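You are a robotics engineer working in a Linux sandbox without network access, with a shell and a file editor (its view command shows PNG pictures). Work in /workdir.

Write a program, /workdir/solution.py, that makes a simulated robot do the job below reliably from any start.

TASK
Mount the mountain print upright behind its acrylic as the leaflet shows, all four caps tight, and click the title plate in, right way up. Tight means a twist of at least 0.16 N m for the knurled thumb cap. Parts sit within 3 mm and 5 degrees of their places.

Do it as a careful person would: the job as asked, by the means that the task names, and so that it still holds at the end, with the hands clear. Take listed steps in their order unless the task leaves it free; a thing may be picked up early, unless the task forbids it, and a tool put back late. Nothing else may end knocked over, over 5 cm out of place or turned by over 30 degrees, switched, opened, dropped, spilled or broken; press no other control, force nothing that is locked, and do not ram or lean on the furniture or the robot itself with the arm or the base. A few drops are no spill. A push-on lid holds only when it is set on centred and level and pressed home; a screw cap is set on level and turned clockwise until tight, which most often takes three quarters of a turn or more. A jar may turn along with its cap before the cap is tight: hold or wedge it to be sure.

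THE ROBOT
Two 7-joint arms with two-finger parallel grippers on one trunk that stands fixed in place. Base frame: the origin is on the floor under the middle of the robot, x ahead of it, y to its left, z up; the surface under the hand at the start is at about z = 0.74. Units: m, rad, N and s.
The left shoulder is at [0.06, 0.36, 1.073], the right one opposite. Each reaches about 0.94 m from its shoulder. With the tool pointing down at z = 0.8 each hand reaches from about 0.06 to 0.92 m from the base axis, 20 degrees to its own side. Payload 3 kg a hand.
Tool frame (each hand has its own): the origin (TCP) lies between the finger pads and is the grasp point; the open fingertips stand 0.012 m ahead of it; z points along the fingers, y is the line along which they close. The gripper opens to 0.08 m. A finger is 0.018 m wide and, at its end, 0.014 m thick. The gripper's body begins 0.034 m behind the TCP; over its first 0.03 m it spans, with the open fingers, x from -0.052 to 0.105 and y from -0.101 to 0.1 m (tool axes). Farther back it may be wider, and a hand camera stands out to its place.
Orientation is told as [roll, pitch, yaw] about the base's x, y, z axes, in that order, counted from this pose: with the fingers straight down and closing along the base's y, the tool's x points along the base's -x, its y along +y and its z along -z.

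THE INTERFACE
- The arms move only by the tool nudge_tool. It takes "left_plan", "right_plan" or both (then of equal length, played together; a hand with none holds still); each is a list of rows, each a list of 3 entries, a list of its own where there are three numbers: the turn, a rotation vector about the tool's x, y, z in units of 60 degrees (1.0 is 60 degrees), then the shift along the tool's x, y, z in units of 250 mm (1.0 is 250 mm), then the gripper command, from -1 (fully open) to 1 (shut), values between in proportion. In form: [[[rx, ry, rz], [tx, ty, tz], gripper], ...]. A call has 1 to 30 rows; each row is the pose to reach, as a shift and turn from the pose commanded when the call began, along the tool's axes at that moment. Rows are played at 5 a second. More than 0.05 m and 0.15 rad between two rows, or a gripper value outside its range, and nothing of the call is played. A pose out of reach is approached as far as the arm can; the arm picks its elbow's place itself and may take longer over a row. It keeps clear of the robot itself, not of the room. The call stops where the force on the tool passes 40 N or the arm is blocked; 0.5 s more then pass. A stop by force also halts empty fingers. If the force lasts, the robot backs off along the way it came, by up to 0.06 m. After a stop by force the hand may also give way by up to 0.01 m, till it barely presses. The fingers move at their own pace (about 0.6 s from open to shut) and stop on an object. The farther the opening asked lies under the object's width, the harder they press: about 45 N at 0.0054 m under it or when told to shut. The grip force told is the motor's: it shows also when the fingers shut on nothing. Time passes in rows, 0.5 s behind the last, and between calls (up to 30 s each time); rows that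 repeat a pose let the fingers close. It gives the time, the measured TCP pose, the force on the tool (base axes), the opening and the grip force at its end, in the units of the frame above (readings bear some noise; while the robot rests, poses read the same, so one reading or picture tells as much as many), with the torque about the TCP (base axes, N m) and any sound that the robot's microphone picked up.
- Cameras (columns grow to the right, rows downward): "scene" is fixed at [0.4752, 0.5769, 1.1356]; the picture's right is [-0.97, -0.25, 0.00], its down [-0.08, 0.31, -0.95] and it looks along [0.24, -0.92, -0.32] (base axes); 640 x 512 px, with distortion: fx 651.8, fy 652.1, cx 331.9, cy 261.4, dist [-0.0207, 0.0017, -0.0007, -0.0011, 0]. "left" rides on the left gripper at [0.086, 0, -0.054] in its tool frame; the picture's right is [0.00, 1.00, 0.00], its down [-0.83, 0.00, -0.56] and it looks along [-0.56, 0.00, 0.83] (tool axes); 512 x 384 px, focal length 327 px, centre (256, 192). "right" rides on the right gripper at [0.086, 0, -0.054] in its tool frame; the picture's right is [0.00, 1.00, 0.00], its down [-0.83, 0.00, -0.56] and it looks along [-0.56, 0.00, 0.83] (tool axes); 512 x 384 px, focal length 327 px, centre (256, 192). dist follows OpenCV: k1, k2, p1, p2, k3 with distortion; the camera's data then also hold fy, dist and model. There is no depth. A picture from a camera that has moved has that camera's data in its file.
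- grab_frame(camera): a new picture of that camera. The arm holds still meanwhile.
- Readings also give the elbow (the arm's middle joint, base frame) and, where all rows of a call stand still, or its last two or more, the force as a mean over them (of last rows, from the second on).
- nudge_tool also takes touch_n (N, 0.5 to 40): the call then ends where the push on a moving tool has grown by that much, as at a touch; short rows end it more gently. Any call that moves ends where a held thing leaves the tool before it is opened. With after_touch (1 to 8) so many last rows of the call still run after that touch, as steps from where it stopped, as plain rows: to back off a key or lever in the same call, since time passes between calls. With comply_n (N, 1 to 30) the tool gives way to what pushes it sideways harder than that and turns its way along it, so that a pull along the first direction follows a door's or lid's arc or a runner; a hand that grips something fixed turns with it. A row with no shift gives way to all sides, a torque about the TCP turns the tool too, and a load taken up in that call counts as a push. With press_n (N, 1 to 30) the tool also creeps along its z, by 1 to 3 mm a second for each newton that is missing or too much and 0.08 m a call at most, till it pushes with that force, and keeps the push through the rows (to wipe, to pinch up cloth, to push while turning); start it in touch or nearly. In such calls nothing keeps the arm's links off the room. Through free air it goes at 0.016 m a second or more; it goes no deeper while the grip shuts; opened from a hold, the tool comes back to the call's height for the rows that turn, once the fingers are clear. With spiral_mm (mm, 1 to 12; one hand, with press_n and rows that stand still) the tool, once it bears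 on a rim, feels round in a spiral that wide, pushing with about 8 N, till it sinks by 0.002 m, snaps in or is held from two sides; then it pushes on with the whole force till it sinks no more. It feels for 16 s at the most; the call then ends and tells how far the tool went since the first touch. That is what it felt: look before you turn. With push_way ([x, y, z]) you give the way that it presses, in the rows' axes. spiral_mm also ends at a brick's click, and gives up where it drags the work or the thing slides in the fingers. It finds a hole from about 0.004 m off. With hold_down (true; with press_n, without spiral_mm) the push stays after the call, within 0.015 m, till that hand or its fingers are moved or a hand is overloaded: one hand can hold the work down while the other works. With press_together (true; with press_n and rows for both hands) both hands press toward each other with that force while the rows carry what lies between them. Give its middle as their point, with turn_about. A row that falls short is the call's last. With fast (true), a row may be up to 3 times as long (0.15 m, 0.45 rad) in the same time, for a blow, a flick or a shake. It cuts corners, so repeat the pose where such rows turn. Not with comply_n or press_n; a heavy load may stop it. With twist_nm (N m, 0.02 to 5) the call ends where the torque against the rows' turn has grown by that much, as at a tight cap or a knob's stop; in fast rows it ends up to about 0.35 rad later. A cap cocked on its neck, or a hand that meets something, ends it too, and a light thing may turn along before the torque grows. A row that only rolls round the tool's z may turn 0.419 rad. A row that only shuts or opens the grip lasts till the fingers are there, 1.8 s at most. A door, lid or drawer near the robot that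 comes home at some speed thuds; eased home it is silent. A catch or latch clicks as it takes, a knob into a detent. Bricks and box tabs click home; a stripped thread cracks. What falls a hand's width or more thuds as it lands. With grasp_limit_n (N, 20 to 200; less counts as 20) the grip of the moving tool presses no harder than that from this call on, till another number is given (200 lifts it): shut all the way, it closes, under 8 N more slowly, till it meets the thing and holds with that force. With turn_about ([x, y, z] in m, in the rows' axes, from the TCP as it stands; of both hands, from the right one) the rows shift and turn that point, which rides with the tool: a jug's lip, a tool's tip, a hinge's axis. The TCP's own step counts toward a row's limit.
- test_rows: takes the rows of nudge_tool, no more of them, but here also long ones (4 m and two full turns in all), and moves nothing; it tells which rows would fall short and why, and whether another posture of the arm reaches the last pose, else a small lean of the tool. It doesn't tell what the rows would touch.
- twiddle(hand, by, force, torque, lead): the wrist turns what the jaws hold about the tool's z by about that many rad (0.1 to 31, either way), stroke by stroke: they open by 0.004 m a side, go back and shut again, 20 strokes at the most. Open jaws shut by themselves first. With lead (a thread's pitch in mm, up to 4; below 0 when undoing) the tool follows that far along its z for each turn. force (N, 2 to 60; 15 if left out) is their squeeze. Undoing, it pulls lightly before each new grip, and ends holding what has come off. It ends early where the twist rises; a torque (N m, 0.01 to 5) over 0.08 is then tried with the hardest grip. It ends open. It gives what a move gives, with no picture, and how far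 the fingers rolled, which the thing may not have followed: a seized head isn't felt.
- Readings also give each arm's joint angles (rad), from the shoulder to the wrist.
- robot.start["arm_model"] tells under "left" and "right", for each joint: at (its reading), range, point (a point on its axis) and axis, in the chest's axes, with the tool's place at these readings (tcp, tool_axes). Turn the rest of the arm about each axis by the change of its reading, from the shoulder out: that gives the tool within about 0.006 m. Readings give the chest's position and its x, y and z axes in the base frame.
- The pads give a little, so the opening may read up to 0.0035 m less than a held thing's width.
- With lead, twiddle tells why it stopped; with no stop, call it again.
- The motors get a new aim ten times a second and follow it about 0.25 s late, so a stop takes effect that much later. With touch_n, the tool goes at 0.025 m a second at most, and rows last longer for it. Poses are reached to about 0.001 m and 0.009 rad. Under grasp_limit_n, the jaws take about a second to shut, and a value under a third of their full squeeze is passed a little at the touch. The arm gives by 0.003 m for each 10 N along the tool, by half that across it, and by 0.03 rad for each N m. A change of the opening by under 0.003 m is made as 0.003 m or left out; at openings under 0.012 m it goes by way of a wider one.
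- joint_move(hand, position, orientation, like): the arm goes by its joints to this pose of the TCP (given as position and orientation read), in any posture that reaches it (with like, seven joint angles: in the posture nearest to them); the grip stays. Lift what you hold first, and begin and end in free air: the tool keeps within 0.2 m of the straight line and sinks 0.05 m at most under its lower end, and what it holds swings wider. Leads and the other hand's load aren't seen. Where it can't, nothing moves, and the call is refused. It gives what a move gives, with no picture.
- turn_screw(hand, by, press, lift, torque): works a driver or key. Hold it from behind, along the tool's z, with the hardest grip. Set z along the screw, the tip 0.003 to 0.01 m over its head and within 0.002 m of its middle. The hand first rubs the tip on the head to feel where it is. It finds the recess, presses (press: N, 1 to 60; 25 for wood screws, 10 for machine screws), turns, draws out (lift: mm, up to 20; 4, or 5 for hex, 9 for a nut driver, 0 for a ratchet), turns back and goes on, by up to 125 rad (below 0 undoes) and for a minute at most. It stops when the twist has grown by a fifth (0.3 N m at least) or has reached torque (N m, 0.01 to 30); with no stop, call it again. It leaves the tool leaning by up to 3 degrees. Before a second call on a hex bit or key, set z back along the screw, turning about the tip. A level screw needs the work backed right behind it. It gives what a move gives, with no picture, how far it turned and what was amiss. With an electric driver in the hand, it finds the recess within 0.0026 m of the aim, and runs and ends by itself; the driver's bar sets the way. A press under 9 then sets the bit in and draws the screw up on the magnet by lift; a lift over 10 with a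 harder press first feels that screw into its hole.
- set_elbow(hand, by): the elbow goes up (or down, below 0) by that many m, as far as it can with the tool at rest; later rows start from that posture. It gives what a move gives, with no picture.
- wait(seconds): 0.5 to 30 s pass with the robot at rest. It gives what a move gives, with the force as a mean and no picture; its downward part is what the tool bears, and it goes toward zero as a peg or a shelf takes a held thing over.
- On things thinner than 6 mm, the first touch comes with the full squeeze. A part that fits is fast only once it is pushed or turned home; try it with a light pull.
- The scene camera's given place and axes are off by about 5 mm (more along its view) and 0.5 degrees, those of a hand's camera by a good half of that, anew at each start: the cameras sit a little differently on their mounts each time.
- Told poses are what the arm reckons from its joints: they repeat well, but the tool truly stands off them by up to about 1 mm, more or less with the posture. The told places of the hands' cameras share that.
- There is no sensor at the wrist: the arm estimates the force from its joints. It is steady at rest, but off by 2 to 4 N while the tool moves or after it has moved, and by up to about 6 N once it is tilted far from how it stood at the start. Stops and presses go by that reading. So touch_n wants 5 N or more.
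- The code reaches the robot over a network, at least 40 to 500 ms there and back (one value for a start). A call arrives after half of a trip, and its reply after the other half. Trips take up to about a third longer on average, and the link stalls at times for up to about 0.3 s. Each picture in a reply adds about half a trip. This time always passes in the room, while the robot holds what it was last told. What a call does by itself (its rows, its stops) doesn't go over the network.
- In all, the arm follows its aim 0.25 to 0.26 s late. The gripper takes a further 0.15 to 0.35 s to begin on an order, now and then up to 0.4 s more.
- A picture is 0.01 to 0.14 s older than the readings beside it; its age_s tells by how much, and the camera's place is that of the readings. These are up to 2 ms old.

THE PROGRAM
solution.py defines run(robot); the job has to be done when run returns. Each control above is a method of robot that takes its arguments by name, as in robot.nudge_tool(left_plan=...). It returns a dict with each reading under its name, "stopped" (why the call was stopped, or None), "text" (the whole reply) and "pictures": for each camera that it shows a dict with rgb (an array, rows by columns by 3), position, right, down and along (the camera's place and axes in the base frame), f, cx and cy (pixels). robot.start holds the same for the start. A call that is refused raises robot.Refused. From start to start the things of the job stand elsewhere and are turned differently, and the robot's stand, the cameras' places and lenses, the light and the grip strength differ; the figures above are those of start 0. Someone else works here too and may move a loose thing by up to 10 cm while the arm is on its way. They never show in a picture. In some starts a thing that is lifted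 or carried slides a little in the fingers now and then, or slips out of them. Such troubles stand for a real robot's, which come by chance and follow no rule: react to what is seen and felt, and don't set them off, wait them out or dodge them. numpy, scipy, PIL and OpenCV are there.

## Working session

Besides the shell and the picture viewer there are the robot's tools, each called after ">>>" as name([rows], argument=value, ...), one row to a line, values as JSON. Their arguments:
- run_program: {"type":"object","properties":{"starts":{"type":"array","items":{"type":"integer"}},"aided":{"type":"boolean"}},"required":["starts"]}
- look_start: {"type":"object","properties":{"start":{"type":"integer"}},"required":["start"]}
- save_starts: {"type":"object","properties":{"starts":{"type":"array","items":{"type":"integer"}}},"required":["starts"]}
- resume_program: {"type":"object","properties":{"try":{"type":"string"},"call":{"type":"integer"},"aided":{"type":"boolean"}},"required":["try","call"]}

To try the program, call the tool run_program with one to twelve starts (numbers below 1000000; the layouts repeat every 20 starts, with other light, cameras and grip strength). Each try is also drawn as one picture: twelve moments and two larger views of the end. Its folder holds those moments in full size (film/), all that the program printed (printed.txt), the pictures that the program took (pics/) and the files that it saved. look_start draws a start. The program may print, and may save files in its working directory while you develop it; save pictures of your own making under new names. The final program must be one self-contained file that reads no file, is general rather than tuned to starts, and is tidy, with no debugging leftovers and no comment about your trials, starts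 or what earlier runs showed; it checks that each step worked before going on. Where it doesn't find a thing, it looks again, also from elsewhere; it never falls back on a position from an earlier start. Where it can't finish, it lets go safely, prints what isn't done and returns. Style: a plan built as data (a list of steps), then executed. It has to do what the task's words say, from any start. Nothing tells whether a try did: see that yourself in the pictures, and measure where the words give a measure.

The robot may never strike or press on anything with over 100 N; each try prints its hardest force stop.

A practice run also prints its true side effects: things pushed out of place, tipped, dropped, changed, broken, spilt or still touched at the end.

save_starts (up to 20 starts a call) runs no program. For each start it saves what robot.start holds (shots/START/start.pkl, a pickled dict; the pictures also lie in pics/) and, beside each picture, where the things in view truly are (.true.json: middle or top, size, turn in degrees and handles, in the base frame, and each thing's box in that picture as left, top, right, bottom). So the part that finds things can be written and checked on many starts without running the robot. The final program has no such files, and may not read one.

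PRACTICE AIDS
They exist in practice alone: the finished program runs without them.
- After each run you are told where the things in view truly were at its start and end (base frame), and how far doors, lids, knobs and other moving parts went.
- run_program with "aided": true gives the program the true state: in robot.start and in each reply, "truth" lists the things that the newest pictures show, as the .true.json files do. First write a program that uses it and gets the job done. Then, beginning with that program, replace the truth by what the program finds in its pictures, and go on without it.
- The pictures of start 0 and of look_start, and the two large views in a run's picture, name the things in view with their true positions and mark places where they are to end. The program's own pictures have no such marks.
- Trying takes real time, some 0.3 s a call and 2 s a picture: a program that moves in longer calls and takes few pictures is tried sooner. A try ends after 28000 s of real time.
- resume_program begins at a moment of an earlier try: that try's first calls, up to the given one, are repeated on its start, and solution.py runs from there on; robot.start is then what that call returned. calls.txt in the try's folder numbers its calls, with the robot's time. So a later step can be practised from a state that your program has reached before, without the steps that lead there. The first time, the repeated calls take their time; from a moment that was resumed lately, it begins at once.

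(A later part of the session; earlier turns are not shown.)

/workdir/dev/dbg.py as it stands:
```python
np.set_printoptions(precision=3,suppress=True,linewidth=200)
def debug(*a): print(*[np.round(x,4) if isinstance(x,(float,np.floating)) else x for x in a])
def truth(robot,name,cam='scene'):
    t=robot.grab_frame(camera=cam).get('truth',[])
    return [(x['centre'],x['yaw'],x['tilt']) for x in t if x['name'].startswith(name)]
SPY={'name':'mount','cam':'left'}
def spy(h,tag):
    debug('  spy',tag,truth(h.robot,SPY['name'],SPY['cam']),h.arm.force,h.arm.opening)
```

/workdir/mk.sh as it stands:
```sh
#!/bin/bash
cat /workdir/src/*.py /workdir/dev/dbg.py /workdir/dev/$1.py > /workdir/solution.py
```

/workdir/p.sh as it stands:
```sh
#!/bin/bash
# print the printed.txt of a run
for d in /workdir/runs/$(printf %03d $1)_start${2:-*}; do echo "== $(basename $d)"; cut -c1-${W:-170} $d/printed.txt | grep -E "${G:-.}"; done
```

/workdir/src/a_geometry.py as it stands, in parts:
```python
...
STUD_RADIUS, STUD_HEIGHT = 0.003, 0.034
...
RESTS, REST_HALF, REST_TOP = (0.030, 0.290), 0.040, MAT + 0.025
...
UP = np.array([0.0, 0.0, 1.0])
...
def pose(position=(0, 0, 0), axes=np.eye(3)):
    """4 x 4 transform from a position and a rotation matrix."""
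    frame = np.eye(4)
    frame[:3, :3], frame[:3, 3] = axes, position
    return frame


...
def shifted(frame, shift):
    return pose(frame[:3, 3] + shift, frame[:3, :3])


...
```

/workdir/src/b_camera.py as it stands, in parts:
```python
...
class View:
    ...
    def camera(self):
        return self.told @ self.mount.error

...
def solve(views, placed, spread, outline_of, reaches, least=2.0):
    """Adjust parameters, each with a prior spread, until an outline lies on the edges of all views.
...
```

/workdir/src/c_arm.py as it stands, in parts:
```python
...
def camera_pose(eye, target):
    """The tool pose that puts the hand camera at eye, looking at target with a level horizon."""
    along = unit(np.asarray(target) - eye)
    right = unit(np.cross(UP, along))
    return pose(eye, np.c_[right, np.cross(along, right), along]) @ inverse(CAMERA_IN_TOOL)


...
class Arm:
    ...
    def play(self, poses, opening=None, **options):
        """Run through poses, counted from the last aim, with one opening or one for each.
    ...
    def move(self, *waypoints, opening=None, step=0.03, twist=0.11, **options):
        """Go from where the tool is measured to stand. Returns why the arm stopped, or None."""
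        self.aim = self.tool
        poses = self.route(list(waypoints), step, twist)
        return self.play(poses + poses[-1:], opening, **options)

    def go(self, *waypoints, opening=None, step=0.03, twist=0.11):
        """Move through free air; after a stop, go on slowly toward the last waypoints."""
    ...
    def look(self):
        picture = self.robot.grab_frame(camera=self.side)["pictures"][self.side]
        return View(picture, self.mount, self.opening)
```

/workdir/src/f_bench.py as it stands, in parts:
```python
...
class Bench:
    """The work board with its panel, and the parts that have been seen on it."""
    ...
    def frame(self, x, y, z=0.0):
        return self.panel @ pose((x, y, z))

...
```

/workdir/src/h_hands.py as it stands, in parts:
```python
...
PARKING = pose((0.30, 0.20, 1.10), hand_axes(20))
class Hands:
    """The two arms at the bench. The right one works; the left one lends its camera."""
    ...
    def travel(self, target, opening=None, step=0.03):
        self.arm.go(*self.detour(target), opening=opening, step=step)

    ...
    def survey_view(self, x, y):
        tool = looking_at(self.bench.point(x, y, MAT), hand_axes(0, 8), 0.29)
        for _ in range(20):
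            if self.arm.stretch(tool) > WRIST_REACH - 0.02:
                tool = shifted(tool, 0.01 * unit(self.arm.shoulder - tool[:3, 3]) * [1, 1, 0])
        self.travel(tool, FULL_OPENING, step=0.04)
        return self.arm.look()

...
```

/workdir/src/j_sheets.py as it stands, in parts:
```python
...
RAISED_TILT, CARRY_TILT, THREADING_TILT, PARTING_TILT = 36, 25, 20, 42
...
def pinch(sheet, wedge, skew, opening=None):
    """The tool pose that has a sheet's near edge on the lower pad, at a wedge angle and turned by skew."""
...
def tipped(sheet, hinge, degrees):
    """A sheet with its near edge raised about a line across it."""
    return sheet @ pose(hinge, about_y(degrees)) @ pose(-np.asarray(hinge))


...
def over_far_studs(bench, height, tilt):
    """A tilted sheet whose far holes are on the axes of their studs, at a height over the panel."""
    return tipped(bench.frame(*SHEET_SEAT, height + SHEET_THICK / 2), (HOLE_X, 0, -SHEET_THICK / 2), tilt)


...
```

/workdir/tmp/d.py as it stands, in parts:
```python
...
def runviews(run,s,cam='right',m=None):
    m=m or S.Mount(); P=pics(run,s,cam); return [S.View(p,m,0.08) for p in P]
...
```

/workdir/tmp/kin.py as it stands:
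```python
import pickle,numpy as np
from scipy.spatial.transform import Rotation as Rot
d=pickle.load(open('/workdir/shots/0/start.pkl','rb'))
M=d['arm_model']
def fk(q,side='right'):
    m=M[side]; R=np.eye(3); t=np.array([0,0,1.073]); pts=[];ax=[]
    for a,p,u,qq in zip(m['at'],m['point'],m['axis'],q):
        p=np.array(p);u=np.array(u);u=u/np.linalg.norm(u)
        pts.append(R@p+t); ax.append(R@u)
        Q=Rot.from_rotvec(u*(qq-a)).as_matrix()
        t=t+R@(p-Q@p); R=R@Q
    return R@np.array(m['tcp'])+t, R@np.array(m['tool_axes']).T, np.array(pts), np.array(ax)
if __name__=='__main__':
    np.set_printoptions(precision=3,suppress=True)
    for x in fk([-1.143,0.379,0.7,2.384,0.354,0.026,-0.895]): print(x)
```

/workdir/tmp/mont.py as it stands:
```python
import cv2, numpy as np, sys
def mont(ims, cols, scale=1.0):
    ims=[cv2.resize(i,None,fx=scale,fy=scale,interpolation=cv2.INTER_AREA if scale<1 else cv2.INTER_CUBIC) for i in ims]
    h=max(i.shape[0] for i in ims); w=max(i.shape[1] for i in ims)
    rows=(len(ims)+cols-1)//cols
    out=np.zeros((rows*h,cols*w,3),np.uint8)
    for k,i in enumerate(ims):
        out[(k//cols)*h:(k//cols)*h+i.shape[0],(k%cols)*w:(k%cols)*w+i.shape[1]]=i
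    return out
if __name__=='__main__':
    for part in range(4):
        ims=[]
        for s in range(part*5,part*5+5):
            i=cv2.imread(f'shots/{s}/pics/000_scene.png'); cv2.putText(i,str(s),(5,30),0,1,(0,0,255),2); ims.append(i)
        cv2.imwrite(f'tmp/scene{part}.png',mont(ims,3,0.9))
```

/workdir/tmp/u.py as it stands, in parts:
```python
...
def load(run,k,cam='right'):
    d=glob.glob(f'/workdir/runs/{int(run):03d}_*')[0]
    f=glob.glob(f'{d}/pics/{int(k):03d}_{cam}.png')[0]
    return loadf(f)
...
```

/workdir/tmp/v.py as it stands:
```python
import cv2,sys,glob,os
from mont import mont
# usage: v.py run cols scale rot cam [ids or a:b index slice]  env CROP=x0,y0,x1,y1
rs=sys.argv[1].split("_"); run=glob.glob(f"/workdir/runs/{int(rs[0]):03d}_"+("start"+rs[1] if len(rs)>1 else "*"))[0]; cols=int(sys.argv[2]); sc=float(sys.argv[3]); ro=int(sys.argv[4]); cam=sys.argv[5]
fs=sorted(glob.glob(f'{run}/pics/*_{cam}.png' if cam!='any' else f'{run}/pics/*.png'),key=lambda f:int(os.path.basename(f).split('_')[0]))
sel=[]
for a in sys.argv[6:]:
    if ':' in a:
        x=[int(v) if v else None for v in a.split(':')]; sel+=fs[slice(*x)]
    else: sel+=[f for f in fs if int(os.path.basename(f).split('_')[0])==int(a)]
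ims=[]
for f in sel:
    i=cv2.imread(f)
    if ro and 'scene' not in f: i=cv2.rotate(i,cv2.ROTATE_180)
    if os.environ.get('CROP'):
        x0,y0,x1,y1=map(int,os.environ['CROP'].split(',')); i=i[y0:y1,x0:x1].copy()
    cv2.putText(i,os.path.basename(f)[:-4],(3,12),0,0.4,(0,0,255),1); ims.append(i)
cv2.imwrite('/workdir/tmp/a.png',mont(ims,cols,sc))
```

View /workdir/tmp/a.png

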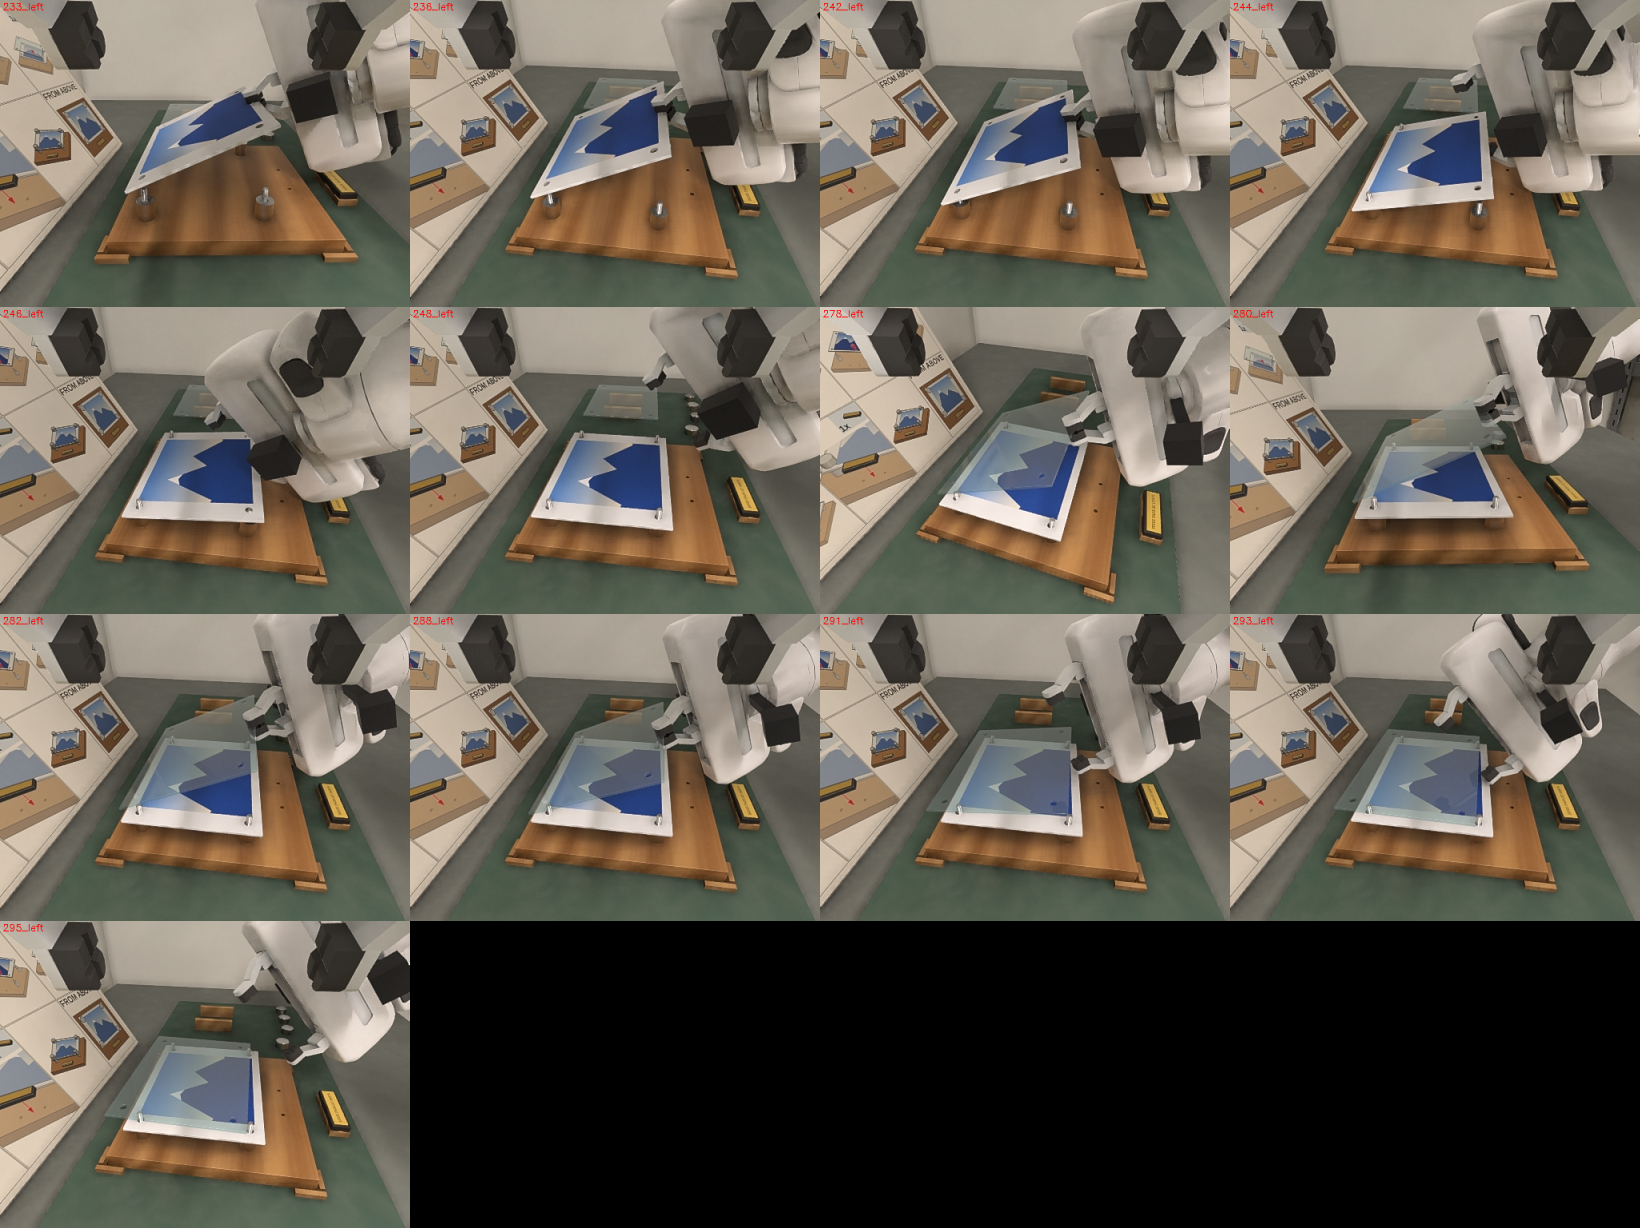

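```bash
cd /workdir; ls runs/016_start2/film; sed -n 250,280p runs/016_start2/calls.txt | cut -c1-150 | head -40; grep -l "blocked" runs/*/printed.txt | head; grep -h -o "blocked ([a-z ]*)" runs/*/printed.txt | sort | uniq -c
```

```text
00_0s.png
01_30s.png
02_50s.png
03_76s.png
04_93s.png
05_124s.png
06_148s.png
07_187s.png
08_225s.png
09_292s.png
10_347s.png
11_428s.png
250 403.6 s grab_frame
251 406.8 s nudge_tool
252 406.9 s grab_frame
253 409.2 s nudge_tool
254 409.2 s grab_frame
255 413.9 s nudge_tool
256 414.0 s grab_frame
257 418.6 s nudge_tool
258 423.7 s nudge_tool
259 426.6 s nudge_tool
260 427.6 s nudge_tool
runs/002_start2/printed.txt
runs/010_start0/printed.txt
runs/016_start2/printed.txt
      1 blocked (forearm on something outside)
      2 blocked (upper arm on something outside)
```

View /workdir/runs/016_start2/film.png

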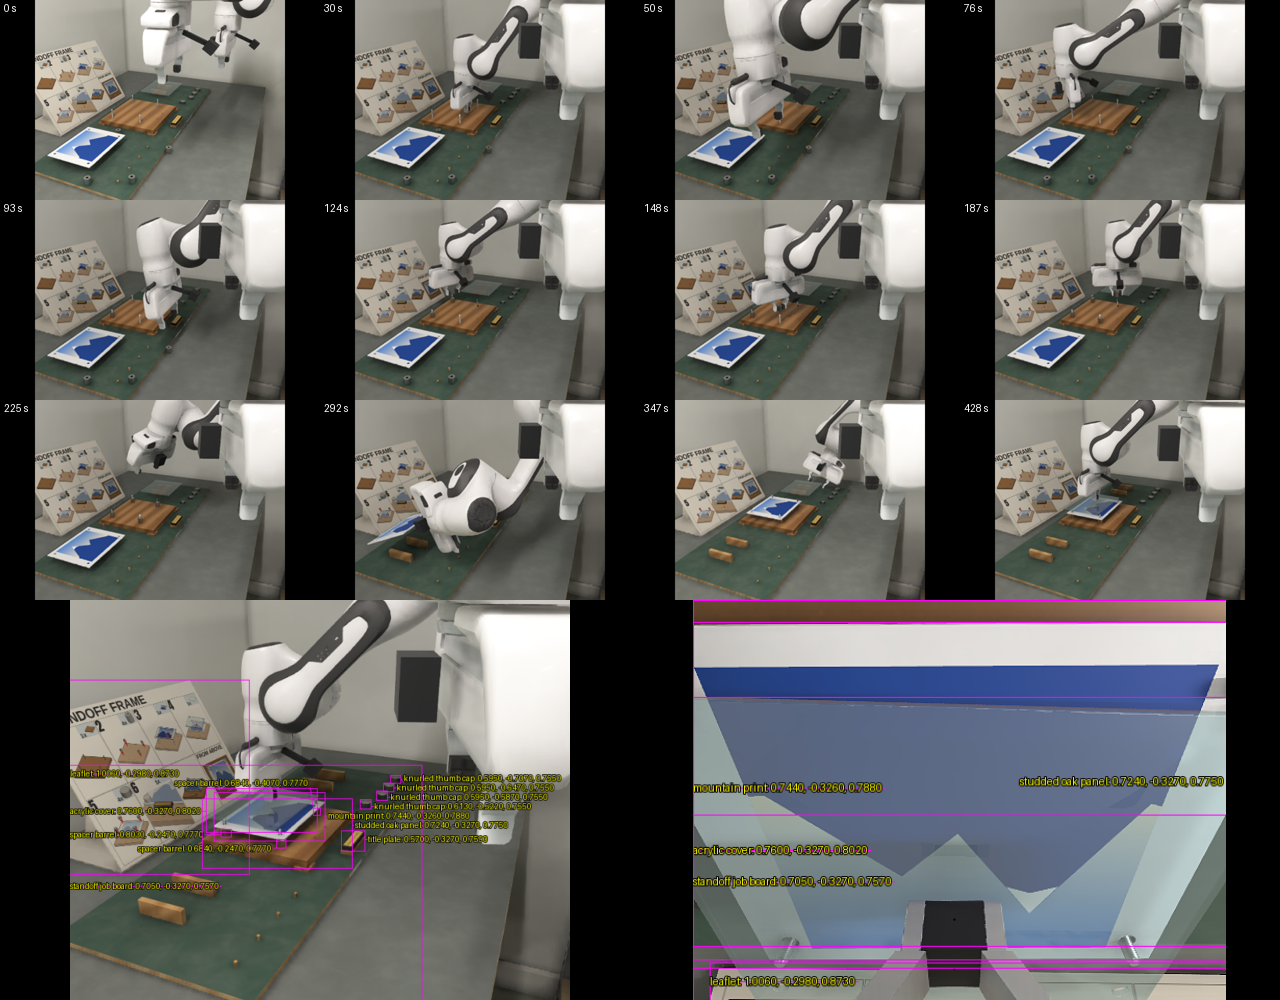

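```bash
cd /workdir; python3 - <<'EOF'
import pickle,numpy as np
s=pickle.load(open('shots/2/start.pkl','rb'))
m=s['arm_model']['right']
print(m.keys() if isinstance(m,dict) else m)
print({k:(np.round(v,3).tolist() if k!='joints' else None) for k,v in m.items()})
for j in m.get('joints',[]): print({k:np.round(v,3).tolist() for k,v in j.items()})
EOF
cat tmp/ik.py | head -50; cat tmp/lay.py | head -20; PYTHONPATH=$PYTHONPATH:tmp python3 tmp/lay.py | cut -c1-200 | head -24; grep -B3 -A1 blocked runs/002_start2/printed.txt runs/010_start0/printed.txt | cut -c1-250
```

```text
dict_keys(['at', 'range', 'point', 'axis', 'slides', 'tcp', 'tool_axes'])
from kin import *
import math
rad=math.radians
DOWN=np.diag([-1.,1,-1])
def rot(axis,a):
    v={'x':(1,0,0),'y':(0,1,0),'z':(0,0,1)}[axis] if isinstance(axis,str) else axis
    return Rot.from_rotvec(np.array(v,float)*a).as_matrix()
LIM=np.array(M['right']['range'])
def ik(p,R,q0,side='right',it=60):
    q=np.array(q0,float)
    for _ in range(it):
        P,Q,pts,ax=fk(q,side)
        e=np.r_[p-P,0.3*Rot.from_matrix(R@Q.T).as_rotvec()]
        if np.linalg.norm(e)<2e-4: return q
        J=np.r_[np.cross(ax,P-pts).T,0.3*ax.T]
        dq=J.T@np.linalg.solve(J@J.T+1e-4*np.eye(6),e)
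        m=np.abs(dq).max()
        if m>0.4: dq*=0.4/m
        q=np.clip(q+dq,LIM[:,0],LIM[:,1])
    return None
def sols(p,R,side='right',n=40,seed=0):
    g=np.random.default_rng(seed); out=[]
    for _ in range(n):
        q0=g.uniform([-1.8,0,-2.5,0.8,-2.5,-0.3,-3.3],[1.8,1.5,2.5,2.6,2.5,1.8,1.8])
        q=ik(p,R,q0,side)
        if q is not None: out.append(q)
    return out
def margin(q): return min((q-LIM[:,0]).min(),(LIM[:,1]-q).min())
if __name__=='__main__':
    np.set_printoptions(precision=2,suppress=True,linewidth=200)
    for name,p in [('acr far',(0.74,-0.617,0.84)),('acr near',(0.64,-0.717,0.84)),('panel near',(0.63,-0.33,0.86)),('panel far',(0.73,-0.33,0.86)),('print near',(0.64,-0.137,0.84)),('print far',(0.74,-0.037,0.84))]:
        for cam in (90,-90):
            R=rot('y',-rad(65))@rot('z',rad(cam))@DOWN
            S=[q for q in sols(np.array(p),R) if fk(q)[2][3][2]>0.95 and q[1]>0]
            S.sort(key=lambda q:-margin(q))
            print(name,'cam dir',R[:,0].round(1),len(S))
            for q in S[:3]: print('    ',q,'m %.2f'%margin(q),'elbow',fk(q)[2][3],'wrist',fk(q)[2][4])
import json,pickle,numpy as np,cv2
from mont import mont
ims=[]
for s in range(20):
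    seen={}
    for c in ['scene','left','right']:
        for t in json.load(open(f'shots/{s}/pics/000_{c}.true.json'))['things']:
            seen[(t['name'],tuple(t['centre']))]=t
    d=pickle.load(open(f'shots/{s}/start.pkl','rb'))
    pr=[t for t in seen.values() if t['name'].startswith('mount')][0]
    ac=[t for t in seen.values() if t['name'].startswith('acry')][0]
    o=np.array([ac['centre'][0]-0.05,ac['centre'][1]+0.29,0])
    f=lambda t: '(%.3f %.3f %.3f y%d t%d)'%(*(np.array(t['centre'])-o),t['yaw'],t['tilt'])
    print(s,'o',o[:2].round(3),'print',f(pr),'acr',f(ac))
    print('    B',' '.join(f(t) for t in seen.values() if t['name'].startswith('spacer')))
    print('    C',' '.join(f(t) for t in seen.values() if t['name'].startswith('knur')))
    print('    T',' '.join(f(t) for t in seen.values() if t['name'].startswith('title')),[ (t['name'],f(t),t['size']) for t in seen.values() if t['name'].startswith('stud')][:1] if s in(2,) else '')
0 o [ 0.755 -0.327] print (0.050 0.290 0.775 y-90 t0) acr (0.050 -0.290 0.775 y-90 t0)
    B (-0.014 0.158 0.759 y-26 t0) (-0.092 0.249 0.759 y93 t0) (-0.046 0.426 0.759 y-94 t0) (0.015 0.396 0.759 y142 t0)
    C (-0.110 -0.200 0.755 y-90 t0) (-0.126 -0.249 0.755 y91 t0) (-0.110 -0.320 0.755 y-90 t0) (-0.110 -0.380 0.755 y-90 t0)
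    T (-0.151 -0.050 0.752 y1 t10) 
1 o [ 0.705 -0.327] print (0.050 0.290 0.775 y-90 t0) acr (0.050 -0.290 0.775 y-90 t0)
    B (-0.045 0.333 0.759 y166 t0) (-0.030 0.147 0.759 y75 t0) (-0.051 0.204 0.759 y-143 t0) (0.065 0.186 0.759 y-4 t0)
    C (-0.110 -0.200 0.755 y-90 t0) (-0.091 -0.263 0.755 y-152 t0) (-0.110 -0.320 0.755 y-90 t0) (-0.110 -0.380 0.755 y-90 t0)
    T (-0.120 -0.099 0.757 y87 t0) 
2 o [ 0.705 -0.327] print (0.050 0.290 0.775 y-90 t0) acr (0.050 -0.290 0.775 y-90 t0)
    B (-0.144 0.365 0.759 y176 t0) (0.024 0.161 0.759 y126 t0) (-0.176 0.184 0.750 y-172 t0) (-0.039 0.414 0.759 y-52 t0)
    C (-0.092 -0.195 0.755 y129 t0) (-0.110 -0.260 0.755 y-90 t0) (-0.110 -0.320 0.755 y-90 t0) (-0.110 -0.380 0.755 y-90 t0)
    T (-0.135 0.000 0.759 y-90 t0) [('studded oak panel', '(0.020 0.000 0.775 y-90 t0)', [0.23, 0.22, 0.052])]
3 o [ 0.655 -0.327] print (0.050 0.290 0.775 y-90 t0) acr (0.050 -0.290 0.775 y-90 t0)
    B (-0.050 0.181 0.759 y-11 t0) (0.144 0.279 0.759 y-57 t0) (-0.136 0.111 0.759 y47 t0) (0.059 0.397 0.759 y41 t0)
    C (-0.101 -0.201 0.755 y0 t0) (-0.110 -0.260 0.755 y-90 t0) (-0.110 -0.320 0.755 y-90 t0) (-0.110 -0.380 0.755 y-90 t0)
    T (-0.131 -0.127 0.757 y66 t0) 
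4 o [ 0.705 -0.327] print (0.050 0.290 0.775 y-90 t0) acr (0.050 -0.290 0.775 y-90 t0)
    B (-0.003 0.184 0.759 y127 t0) (-0.040 0.363 0.759 y-95 t0) (-0.140 0.454 0.748 y0 t90) (-0.074 0.325 0.759 y-145 t0)
    C (-0.128 -0.199 0.755 y152 t0) (-0.110 -0.260 0.755 y-90 t0) (-0.110 -0.320 0.755 y-90 t0) (-0.110 -0.380 0.755 y-90 t0)
    T (-0.135 0.000 0.759 y-90 t0) 
5 o [ 0.655 -0.377] print (0.050 0.290 0.775 y-90 t0) acr (0.050 -0.290 0.775 y-90 t0)
    B (-0.094 0.160 0.759 y-163 t0) (-0.138 0.331 0.759 y-180 t0) (-0.002 0.444 0.750 y-143 t0) (-0.188 0.348 0.748 y-97 t90)
    C (-0.110 -0.200 0.755 y-90 t0) (-0.110 -0.260 0.755 y-90 t0) (-0.101 -0.306 0.755 y-42 t0) (-0.110 -0.380 0.755 y-90 t0)
    T (-0.135 0.000 0.759 y-90 t0) 
runs/002_start2/printed.txt-print [ 0.7014 -0.1077  0.8551] [ 0.701016 -0.107     0.855304] [ 0.147  0.71   0.267  1.628 -0.232  0.834  0.51 ] [ 0.002  0.002 -0.002]
runs/002_start2/printed.txt-cap [ 0.5964 -0.5875  0.8302] [ 0.59664  -0.587     0.830035] [-0.569  0.483  0.162  2.093 -0.127  0.576 -0.319] [ 0.007 -0.002  0.002]
runs/002_start2/printed.txt-acr [ 0.697  -0.6174  0.9059] [ 0.697272 -0.617     0.904918] [-0.522  0.609  0.162  1.635 -0.112  0.908 -0.319] [ 0.005  0.    -0.   ]
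runs/002_start2/printed.txt:STOP stopped in row 5 (right hand): the arm was blocked (forearm on something outside); the commanded pose is now the measured one
runs/002_start2/printed.txt-acr [ 0.5813 -0.6135  0.8885] [ 0.5813 -0.6135  0.8885] [-1.143  0.379  0.7    2.384  0.354  0.026 -0.895] [0. 0. 0.]
--
runs/010_start0/printed.txt:STOP stopped in row 13 (right hand): the arm was blocked (upper arm on something outside); the commanded pose is now the measured one
runs/010_start0/printed.txt-short [-0.02, 0, 0.767] 0.27 0.006259156312703363
runs/010_start0/printed.txt:STOP stopped in row 2 (right hand): the arm was blocked; the commanded pose is now the measured oneTraceback (most recent call last):
  File "<stdin>", line 5, in <module>
    return _wrapfunc(a, 'round', decimals=decimals, out=out)
    return _wrapit(obj, method, *args, **kwds)
    result = getattr(arr, method)(*args, **kwds)
numpy._core._exceptions._UFuncOutputCastingError: Cannot cast ufunc 'multiply' output from dtype('float64') to dtype('bool') with casting rule 'same_kind'
```

```bash
cd /workdir; python3 - <<'EOF'
import pickle,numpy as np
s=pickle.load(open('shots/2/start.pkl','rb'))
m=s['arm_model']['right']
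for k in ('at','range','point','axis','tcp'): print(k,np.round(np.array(m[k],float),3).tolist())
EOF
cat > dev/s3.py <<'EOF'
def run(robot):
    h=Hands(robot); arm=h.arm
    h.helper.go(PARKING)
    last={}
    orig=arm.read
    def read(r):
        last.update(r); return orig(r)
    arm.read=read
    def rep(tag,st): debug(tag,np.array(last['right_elbow']),np.round(last['right_joint angles'],2),(st or '')[33:75])
    for ox,oy in ((.705,-.327),(.655,-.427),(.755,-.427)):
      b=h.bench=Bench(pose((ox+.02,oy,0.767+0.05)),30)
      for side,skew,wedge in ((1,-25,62),(-1,25,68),(-1,15,68),(1,-15,62)):
        debug('==',ox,oy,side,skew)
        h.survey_view(0.03,side*.29)
        sheet=b.frame(0.03,side*.29,REST_TOP+.003)
        g=pinch(sheet,wedge,skew); h.travel(shifted(g,[-.025,0,.03])); rep('in',arm.move(g,step=.01))
        for part in (np.linspace(0,.5,12),np.linspace(.5,1,12)):
            rep('roll',arm.play([pinch(tipped(sheet,(.04,0,-.003),36*s),wedge*(1-s),skew) for s in part]))
        hover=over_far_studs(b,STUD_HEIGHT+0.022,CARRY_TILT); p=pinch(np.eye(4),0,skew)
        rep('up',arm.move(shifted(arm.tool,UP*0.03),shifted(hover,[0,side*.29,0])@p,step=0.01,twist=0.05))
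        rep('over',arm.move(hover@p,step=0.02))
        arm.move(pinch(b.frame(.02,0,.08),45,skew))
EOF
./mk.sh s3
```

```text
at [-0.155, -0.471, 0.085, 2.766, 0.051, 0.846, -0.115]
range [[-2.862, 2.862], [-1.728, 1.728], [-2.862, 2.862], [0.105, 3.037], [-2.862, 2.862], [-0.576, 3.124], [-3.648, 2.077]]
point [[0.06, -0.36, 0.0], [0.06, -0.36, 0.0], [-0.082, -0.338, 0.282], [-0.008, -0.342, 0.319], [0.332, -0.377, 0.126], [0.332, -0.377, 0.126], [0.42, -0.387, 0.019]]
axis [[0.0, 0.0, 1.0], [0.155, 0.988, 0.0], [-0.449, 0.07, 0.891], [0.079, 0.996, -0.039], [0.744, -0.085, -0.663], [0.113, 0.994, -0.0], [0.0, -0.0, -1.0]]
tcp [0.42, -0.387, -0.081]
```

>>> run_program(starts=[2], aided=true)

```text
start 2: the program ran to its end; ended at 294 s after 112 calls; force stops 0; side effects: none; picture: runs/017_start2/film.png
truly, at the start (base frame, m): spacer barrel middle [0.561, 0.038, 0.759], turned 176.0 degrees; spacer barrel middle [0.729, -0.166, 0.759], turned 126.0 degrees; spacer barrel middle [0.529, -0.143, 0.75], turned -172.0 degrees; spacer barrel middle [0.666, 0.087, 0.759], turned -52.0 degrees; mountain print middle [0.755, -0.037, 0.775], turned -90.0 degrees; acrylic cover middle [0.755, -0.617, 0.775], turned -90.0 degrees; knurled thumb cap middle [0.613, -0.522, 0.755], turned 129.0 degrees; knurled thumb cap middle [0.595, -0.587, 0.755], turned -90.0 degrees; knurled thumb cap middle [0.595, -0.647, 0.755], turned -90.0 degrees; knurled thumb cap middle [0.595, -0.707, 0.755], turned -90.0 degrees; title plate middle [0.57, -0.327, 0.759], turned -90.0 degrees; standoff job board middle [0.705, -0.327, 0.757], turned -90.0 degrees; studded oak panel middle [0.725, -0.327, 0.775], turned -90.0 degrees
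truly, at the end (base frame, m): spacer barrel middle [0.561, 0.038, 0.759], turned 176.0 degrees; spacer barrel middle [0.729, -0.166, 0.759], turned 126.0 degrees; spacer barrel middle [0.529, -0.143, 0.75], turned -172.0 degrees; spacer barrel middle [0.666, 0.087, 0.759], turned -52.0 degrees; mountain print middle [0.755, -0.037, 0.775], turned -90.0 degrees; acrylic cover middle [0.755, -0.617, 0.775], turned -90.0 degrees; knurled thumb cap middle [0.613, -0.522, 0.755], turned 129.0 degrees; knurled thumb cap middle [0.595, -0.587, 0.755], turned -90.0 degrees; knurled thumb cap middle [0.595, -0.647, 0.755], turned -90.0 degrees; knurled thumb cap middle [0.595, -0.707, 0.755], turned -90.0 degrees; title plate middle [0.57, -0.327, 0.759], turned -90.0 degrees; studded oak panel middle [0.725, -0.327, 0.775], turned -90.0 degrees; standoff job board middle [0.705, -0.327, 0.757], turned -90.0 degrees; leaflet middle [1.006, -0.298, 0.873], turned -92.0 degrees
4  0.99 -0.39] 
up [ 0.235 -0.513  1.302] [-0.69  0.54 -0.09  1.89  1.58  1.09 -0.6 ] 
over [ 0.202 -0.406  1.363] [-0.4   0.22  0.15  2.37  2.13  0.78 -0.9 ] 
== 0.655 -0.427 -1 15
in [ 0.29  -0.498  1.259] [-0.51  0.71 -0.12  1.71  0.81  0.73  0.31] 
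roll [ 0.257 -0.51   1.286] [-0.67  0.61  0.05  1.84  1.14  0.64 -0.09] 
roll [ 0.239 -0.523  1.292] [-0.8   0.58  0.17  1.86  1.48  0.68 -0.47] 
up [ 0.211 -0.52   1.314] [-0.89  0.49  0.2   1.97  1.67  0.82 -0.7 ] 
over [ 0.197 -0.417  1.364] [-0.64  0.23  0.46  2.35  2.41  0.61 -1.12] 
== 0.655 -0.427 1 -15
in [ 0.29  -0.306  1.298] [ 0.14  0.56  0.27  2.02 -1.28  0.57 -0.05] 
roll [ 0.265 -0.297  1.319] [ 0.22  0.47  0.2   2.09 -1.61  0.58  0.33] 
roll [ 0.253 -0.291  1.327] [ 0.27  0.42  0.18  2.11 -1.88  0.68  0.63] 
up [ 0.221 -0.291  1.349] [ 0.31  0.31  0.19  2.23 -2.02  0.83  0.82] 
over [ 0.201 -0.371  1.368] [-0.05  0.19 -0.04  2.37 -2.82  0.58  1.27] 
== 0.755 -0.427 1 -25
in [ 0.317 -0.247  1.24 ] [ 0.42  0.78 -0.04  1.61 -0.94  0.72 -0.34] 
roll [ 0.294 -0.234  1.264] [ 0.55  0.7  -0.17  1.73 -1.19  0.63  0.  ] 
roll [ 0.282 -0.223  1.27 ] [ 0.64  0.68 -0.28  1.74 -1.44  0.62  0.33] 
up [ 0.254 -0.218  1.294] [ 0.75  0.58 -0.34  1.86 -1.67  0.73  0.62] 
over [ 0.27  -0.307  1.318] [ 0.44  0.49 -0.53  2.   -2.42  0.45  1.11] 
== 0.755 -0.427 -1 25
in [ 0.326 -0.529  1.159] [-0.56  1.05 -0.05  1.1   0.72  1.07  0.53] 
roll [ 0.298 -0.537  1.209] [-0.66  0.88  0.09  1.37  0.94  0.87  0.18] 
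roll [ 0.281 -0.551  1.219] [-0.78  0.86  0.24  1.43  1.17  0.81 -0.15] 
up [ 0.251 -0.558  1.248] [-0.9   0.76  0.33  1.58  1.37  0.83 -0.42] 
over [ 0.254 -0.466  1.314] [-0.7   0.52  0.56  2.    2.02  0.53 -0.88] 
== 0.755 -0.427 -1 15
in [ 0.319 -0.522  1.188] [-0.57  0.96  0.04  1.28  0.55  0.8   0.6 ] 
roll [ 0.286 -0.539  1.227] [-0.75  0.83  0.26  1.52  0.81  0.55  0.23] 
roll [ 0.262 -0.566  1.227] [-0.94  0.85  0.52  1.55  1.09  0.44 -0.19] 
up [ 0.248 -0.562  1.249] [-0.97  0.78  0.53  1.61  1.24  0.49 -0.32] e arm was blocked (upper arm on something 
over [ 0.253 -0.485  1.305] [-0.82  0.57  0.74  1.95  2.41  0.34 -1.29] 
== 0.755 -0.427 1 -15
in [ 0.329 -0.287  1.243] [ 0.27  0.77 -0.02  1.31  2.85 -0.57 -2.96] 
roll [ 0.299 -0.23   1.254] [ 0.62  0.74 -0.41  1.41  2.84 -0.58 -2.72] 
roll [ 0.293 -0.222  1.256] [ 0.67  0.74 -0.47  1.44  2.81 -0.56 -2.66] 
up [ 0.287 -0.217  1.259] [ 0.72  0.74 -0.53  1.44  2.84 -0.57 -2.72] 
over [ 0.248 -0.096  1.113] [ 1.2   1.38 -1.31  1.99  2.72  0.44 -3.09]
```

```bash
cd /workdir; W=220 ./p.sh 17 | head -52
```

```text
== 017_start2
== 0.705 -0.327 1 -25
in [ 0.314 -0.231  1.233] [ 0.41  0.81  0.22  1.56 -1.06  0.93 -0.18] 
roll [ 0.291 -0.224  1.26 ] [ 0.49  0.71  0.13  1.68 -1.26  0.89  0.09] 
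roll [ 0.279 -0.216  1.268] [ 0.57  0.68  0.05  1.71 -1.46  0.91  0.34] 
up [ 0.252 -0.214  1.293] [ 0.64  0.58  0.01  1.82 -1.61  1.    0.56] 
over [ 0.233 -0.315  1.346] [ 0.35  0.33 -0.22  2.21 -2.2   0.69  0.9 ] 
== 0.705 -0.327 -1 25
in [ 0.305 -0.481  1.253] [-0.45  0.73 -0.03  1.67  0.86  0.81  0.39] 
roll [ 0.274 -0.49   1.282] [-0.58  0.62  0.11  1.83  1.16  0.7  -0.01] 
roll [ 0.259 -0.502  1.289] [-0.7   0.6   0.22  1.86  1.46  0.71 -0.39] 
up [ 0.232 -0.503  1.311] [-0.79  0.5   0.26  1.96  1.66  0.84 -0.65] 
over [ 0.235 -0.409  1.345] [-0.48  0.35  0.48  2.2   2.37  0.58 -1.05] 
== 0.705 -0.327 -1 15
in [ 0.292 -0.485  1.265] [-0.53  0.69  0.13  1.78  0.66  0.54  0.53] 
roll [ 0.257 -0.511  1.285] [-0.78  0.62  0.41  1.91  1.03  0.36  0.05] 
roll [ 0.236 -0.537  1.284] [-0.99  0.66  0.65  1.9   1.47  0.32 -0.5 ] he arm was blocked (upper arm on something
up [ 0.218 -0.532  1.302] [-1.06  0.58  0.7   1.94  1.59  0.37 -0.61] e arm was blocked (upper arm on something 
over [ 0.235 -0.435  1.338] [-0.69  0.41  0.72  2.16  2.78  0.44 -1.49] 
== 0.705 -0.327 1 -15
in [ 0.289 -0.21   1.251] [ 0.61  0.74 -0.11  1.69 -0.8   0.57 -0.31] 
roll [ 0.26  -0.194  1.271] [ 0.78  0.67 -0.29  1.79 -1.08  0.48  0.04] 
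roll [ 0.24  -0.173  1.272] [ 0.96  0.68 -0.49  1.79 -1.35  0.46  0.39] 
up [ 0.208 -0.168  1.292] [ 1.1   0.61 -0.58  1.88 -1.61  0.58  0.71] 
over [ 0.226 -0.263  1.337] [ 0.82  0.42 -0.74  2.16 -2.54  0.45  1.33] 
== 0.655 -0.427 1 -25
in [ 0.261 -0.227  1.293] [ 0.66  0.58 -0.22  1.98 -0.96  0.61 -0.16] 
roll [ 0.235 -0.222  1.312] [ 0.79  0.51 -0.35  2.06 -1.26  0.59  0.19] 
roll [ 0.222 -0.216  1.317] [ 0.88  0.49 -0.42  2.07 -1.52  0.66  0.52] 
up [ 0.196 -0.225  1.337] [ 0.96  0.39 -0.44  2.17 -1.7   0.81  0.75] 
over [ 0.206 -0.314  1.361] [ 0.67  0.27 -0.72  2.36 -2.52  0.59  1.19] 
== 0.655 -0.427 -1 25
in [ 0.306 -0.497  1.238] [-0.42  0.8  -0.29  1.57  0.96  1.03  0.23] 
roll [ 0.277 -0.503  1.271] [-0.52  0.67 -0.2   1.74  1.21  0.95 -0.1 ] 
roll [ 0.261 -0.513  1.28 ] [-0.61  0.63 -0.11  1.78  1.44  0.99 -0.39] 
up [ 0.235 -0.513  1.302] [-0.69  0.54 -0.09  1.89  1.58  1.09 -0.6 ] 
over [ 0.202 -0.406  1.363] [-0.4   0.22  0.15  2.37  2.13  0.78 -0.9 ] 
== 0.655 -0.427 -1 15
in [ 0.29  -0.498  1.259] [-0.51  0.71 -0.12  1.71  0.81  0.73  0.31] 
roll [ 0.257 -0.51   1.286] [-0.67  0.61  0.05  1.84  1.14  0.64 -0.09] 
roll [ 0.239 -0.523  1.292] [-0.8   0.58  0.17  1.86  1.48  0.68 -0.47] 
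up [ 0.211 -0.52   1.314] [-0.89  0.49  0.2   1.97  1.67  0.82 -0.7 ] 
over [ 0.197 -0.417  1.364] [-0.64  0.23  0.46  2.35  2.41  0.61 -1.12] 
== 0.655 -0.427 1 -15
in [ 0.29  -0.306  1.298] [ 0.14  0.56  0.27  2.02 -1.28  0.57 -0.05] 
roll [ 0.265 -0.297  1.319] [ 0.22  0.47  0.2   2.09 -1.61  0.58  0.33] 
roll [ 0.253 -0.291  1.327] [ 0.27  0.42  0.18  2.11 -1.88  0.68  0.63] 
up [ 0.221 -0.291  1.349] [ 0.31  0.31  0.19  2.23 -2.02  0.83  0.82] 
over [ 0.201 -0.371  1.368] [-0.05  0.19 -0.04  2.37 -2.82  0.58  1.27] 
== 0.755 -0.427 1 -25
in [ 0.317 -0.247  1.24 ] [ 0.42  0.78 -0.04  1.61 -0.94  0.72 -0.34] 
roll [ 0.294 -0.234  1.264] [ 0.55  0.7  -0.17  1.73 -1.19  0.63  0.  ] 
```

```bash
cd /workdir; cat > dev/s4.py <<'EOF'
def run(robot):
    h=Hands(robot); arm=h.arm; L=h.helper
    for eye,t in (((0.62,0.0,1.25),(0.2,-0.7,1.25)),((0.62,-0.15,1.15),(0.2,-0.7,1.25))):
        try: L.go(camera_pose(np.array(eye),t),step=0.02)
        except Trouble as e: print(e)
        L.look()
    L.go(PARKING)
    for eye,t in (((0.6,-0.4,1.15),(0.6,-1.0,1.0)),((0.6,-0.45,1.15),(0.25,-1.0,1.05))):
        try: arm.go(camera_pose(np.array(eye),t),step=0.02)
        except Trouble as e: print(e)
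        arm.look()
EOF
./mk.sh s4
```

```text
(no output)
```

>>> run_program(starts=[2], aided=true)

```text
start 2: the program ran to its end; ended at 23 s after 9 calls; force stops 0; side effects: none; picture: runs/018_start2/film.png
truly, at the start (base frame, m): spacer barrel middle [0.561, 0.038, 0.759], turned 176.0 degrees; spacer barrel middle [0.729, -0.166, 0.759], turned 126.0 degrees; spacer barrel middle [0.529, -0.143, 0.75], turned -172.0 degrees; spacer barrel middle [0.666, 0.087, 0.759], turned -52.0 degrees; mountain print middle [0.755, -0.037, 0.775], turned -90.0 degrees; acrylic cover middle [0.755, -0.617, 0.775], turned -90.0 degrees; knurled thumb cap middle [0.613, -0.522, 0.755], turned 129.0 degrees; knurled thumb cap middle [0.595, -0.587, 0.755], turned -90.0 degrees; knurled thumb cap middle [0.595, -0.647, 0.755], turned -90.0 degrees; knurled thumb cap middle [0.595, -0.707, 0.755], turned -90.0 degrees; title plate middle [0.57, -0.327, 0.759], turned -90.0 degrees; standoff job board middle [0.705, -0.327, 0.757], turned -90.0 degrees; studded oak panel middle [0.725, -0.327, 0.775], turned -90.0 degrees
truly, at the end (base frame, m): spacer barrel middle [0.561, 0.038, 0.759], turned 176.0 degrees; spacer barrel middle [0.729, -0.166, 0.759], turned 126.0 degrees; spacer barrel middle [0.529, -0.143, 0.75], turned -172.0 degrees; spacer barrel middle [0.666, 0.087, 0.759], turned -52.0 degrees; mountain print middle [0.755, -0.037, 0.775], turned -90.0 degrees; acrylic cover middle [0.755, -0.617, 0.775], turned -90.0 degrees; knurled thumb cap middle [0.613, -0.522, 0.755], turned 129.0 degrees; knurled thumb cap middle [0.595, -0.587, 0.755], turned -90.0 degrees; knurled thumb cap middle [0.595, -0.647, 0.755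], turned -90.0 degrees; knurled thumb cap middle [0.595, -0.707, 0.755], turned -90.0 degrees; title plate middle [0.57, -0.327, 0.759], turned -90.0 degrees
```

```bash
cd /workdir; python3 tmp/v.py 18 2 1 1 any 3:
```

```text
(no output)
```

View /workdir/tmp/a.png

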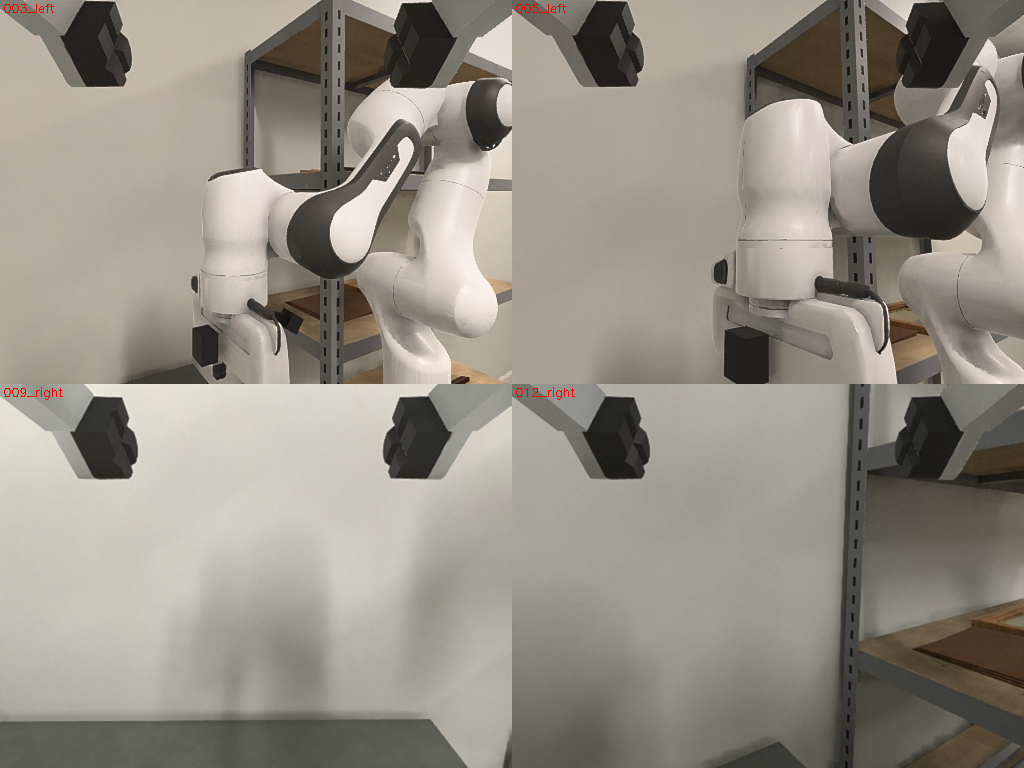

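```bash
cd /workdir; cat > tmp/tri.py <<'EOF'
from d import *
L=runviews(18,2,'left')[-2:]; R=runviews(18,2,'right')[-2:]
def ray(v,x,y):
    p=np.array([511-x,383-y],float); d=v.camera[:3,:3]@np.r_[(p-v.centre)/v.focal,1]; return v.camera[:3,3],d/np.linalg.norm(d)
def tri(rs,dim=3):
    A=0;b=0
    for e,d in rs:
        e=e[:dim]; d=d[:dim]/np.linalg.norm(d[:dim]); P=np.eye(dim)-np.outer(d,d); A=A+P; b=b+P@e
    return np.linalg.solve(A,b)
for v in L+R: print(v.camera[:3,3])
print('near post',tri([ray(L[0],333,100),ray(L[1],857-512,100)],2))
print('far post',tri([ray(L[0],249,100),ray(L[1],751-512,90),ray(R[1],855-512,100)],2), tri([ray(L[0],249,100),ray(L[1],751-512,90)],2))
print('far top',tri([ray(L[0],249,53),ray(L[1],751-512,58)]))
EOF
cd tmp; python3 tri.py; python3 - <<'EOF'
import cv2
from mont import mont
import glob
fs=sorted(glob.glob('/workdir/runs/018_start2/pics/00[35]_left.png'))
ims=[cv2.rotate(cv2.imread(f),cv2.ROTATE_180)[0:384,220:440] for f in fs]
cv2.imwrite('a.png',mont(ims,2,2.5))
EOF
cat kin.py
```

```text
[0.6204 0.0002 1.2505]
[ 0.6193 -0.1504  1.1503]
[ 0.5996 -0.3998  1.1486]
[ 0.5997 -0.4495  1.1485]
near post [ 0.0872 -0.5445]
far post [ 0.0824 -0.9358] [ 0.0748 -0.9481]
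far top [ 0.0924 -0.9212  1.6984]
import pickle,numpy as np
from scipy.spatial.transform import Rotation as Rot
d=pickle.load(open('/workdir/shots/0/start.pkl','rb'))
M=d['arm_model']
def fk(q,side='right'):
    m=M[side]; R=np.eye(3); t=np.array([0,0,1.073]); pts=[];ax=[]
    for a,p,u,qq in zip(m['at'],m['point'],m['axis'],q):
        p=np.array(p);u=np.array(u);u=u/np.linalg.norm(u)
        pts.append(R@p+t); ax.append(R@u)
        Q=Rot.from_rotvec(u*(qq-a)).as_matrix()
        t=t+R@(p-Q@p); R=R@Q
    return R@np.array(m['tcp'])+t, R@np.array(m['tool_axes']).T, np.array(pts), np.array(ax)
if __name__=='__main__':
    np.set_printoptions(precision=3,suppress=True)
    for x in fk([-1.143,0.379,0.7,2.384,0.354,0.026,-0.895]): print(x)
```

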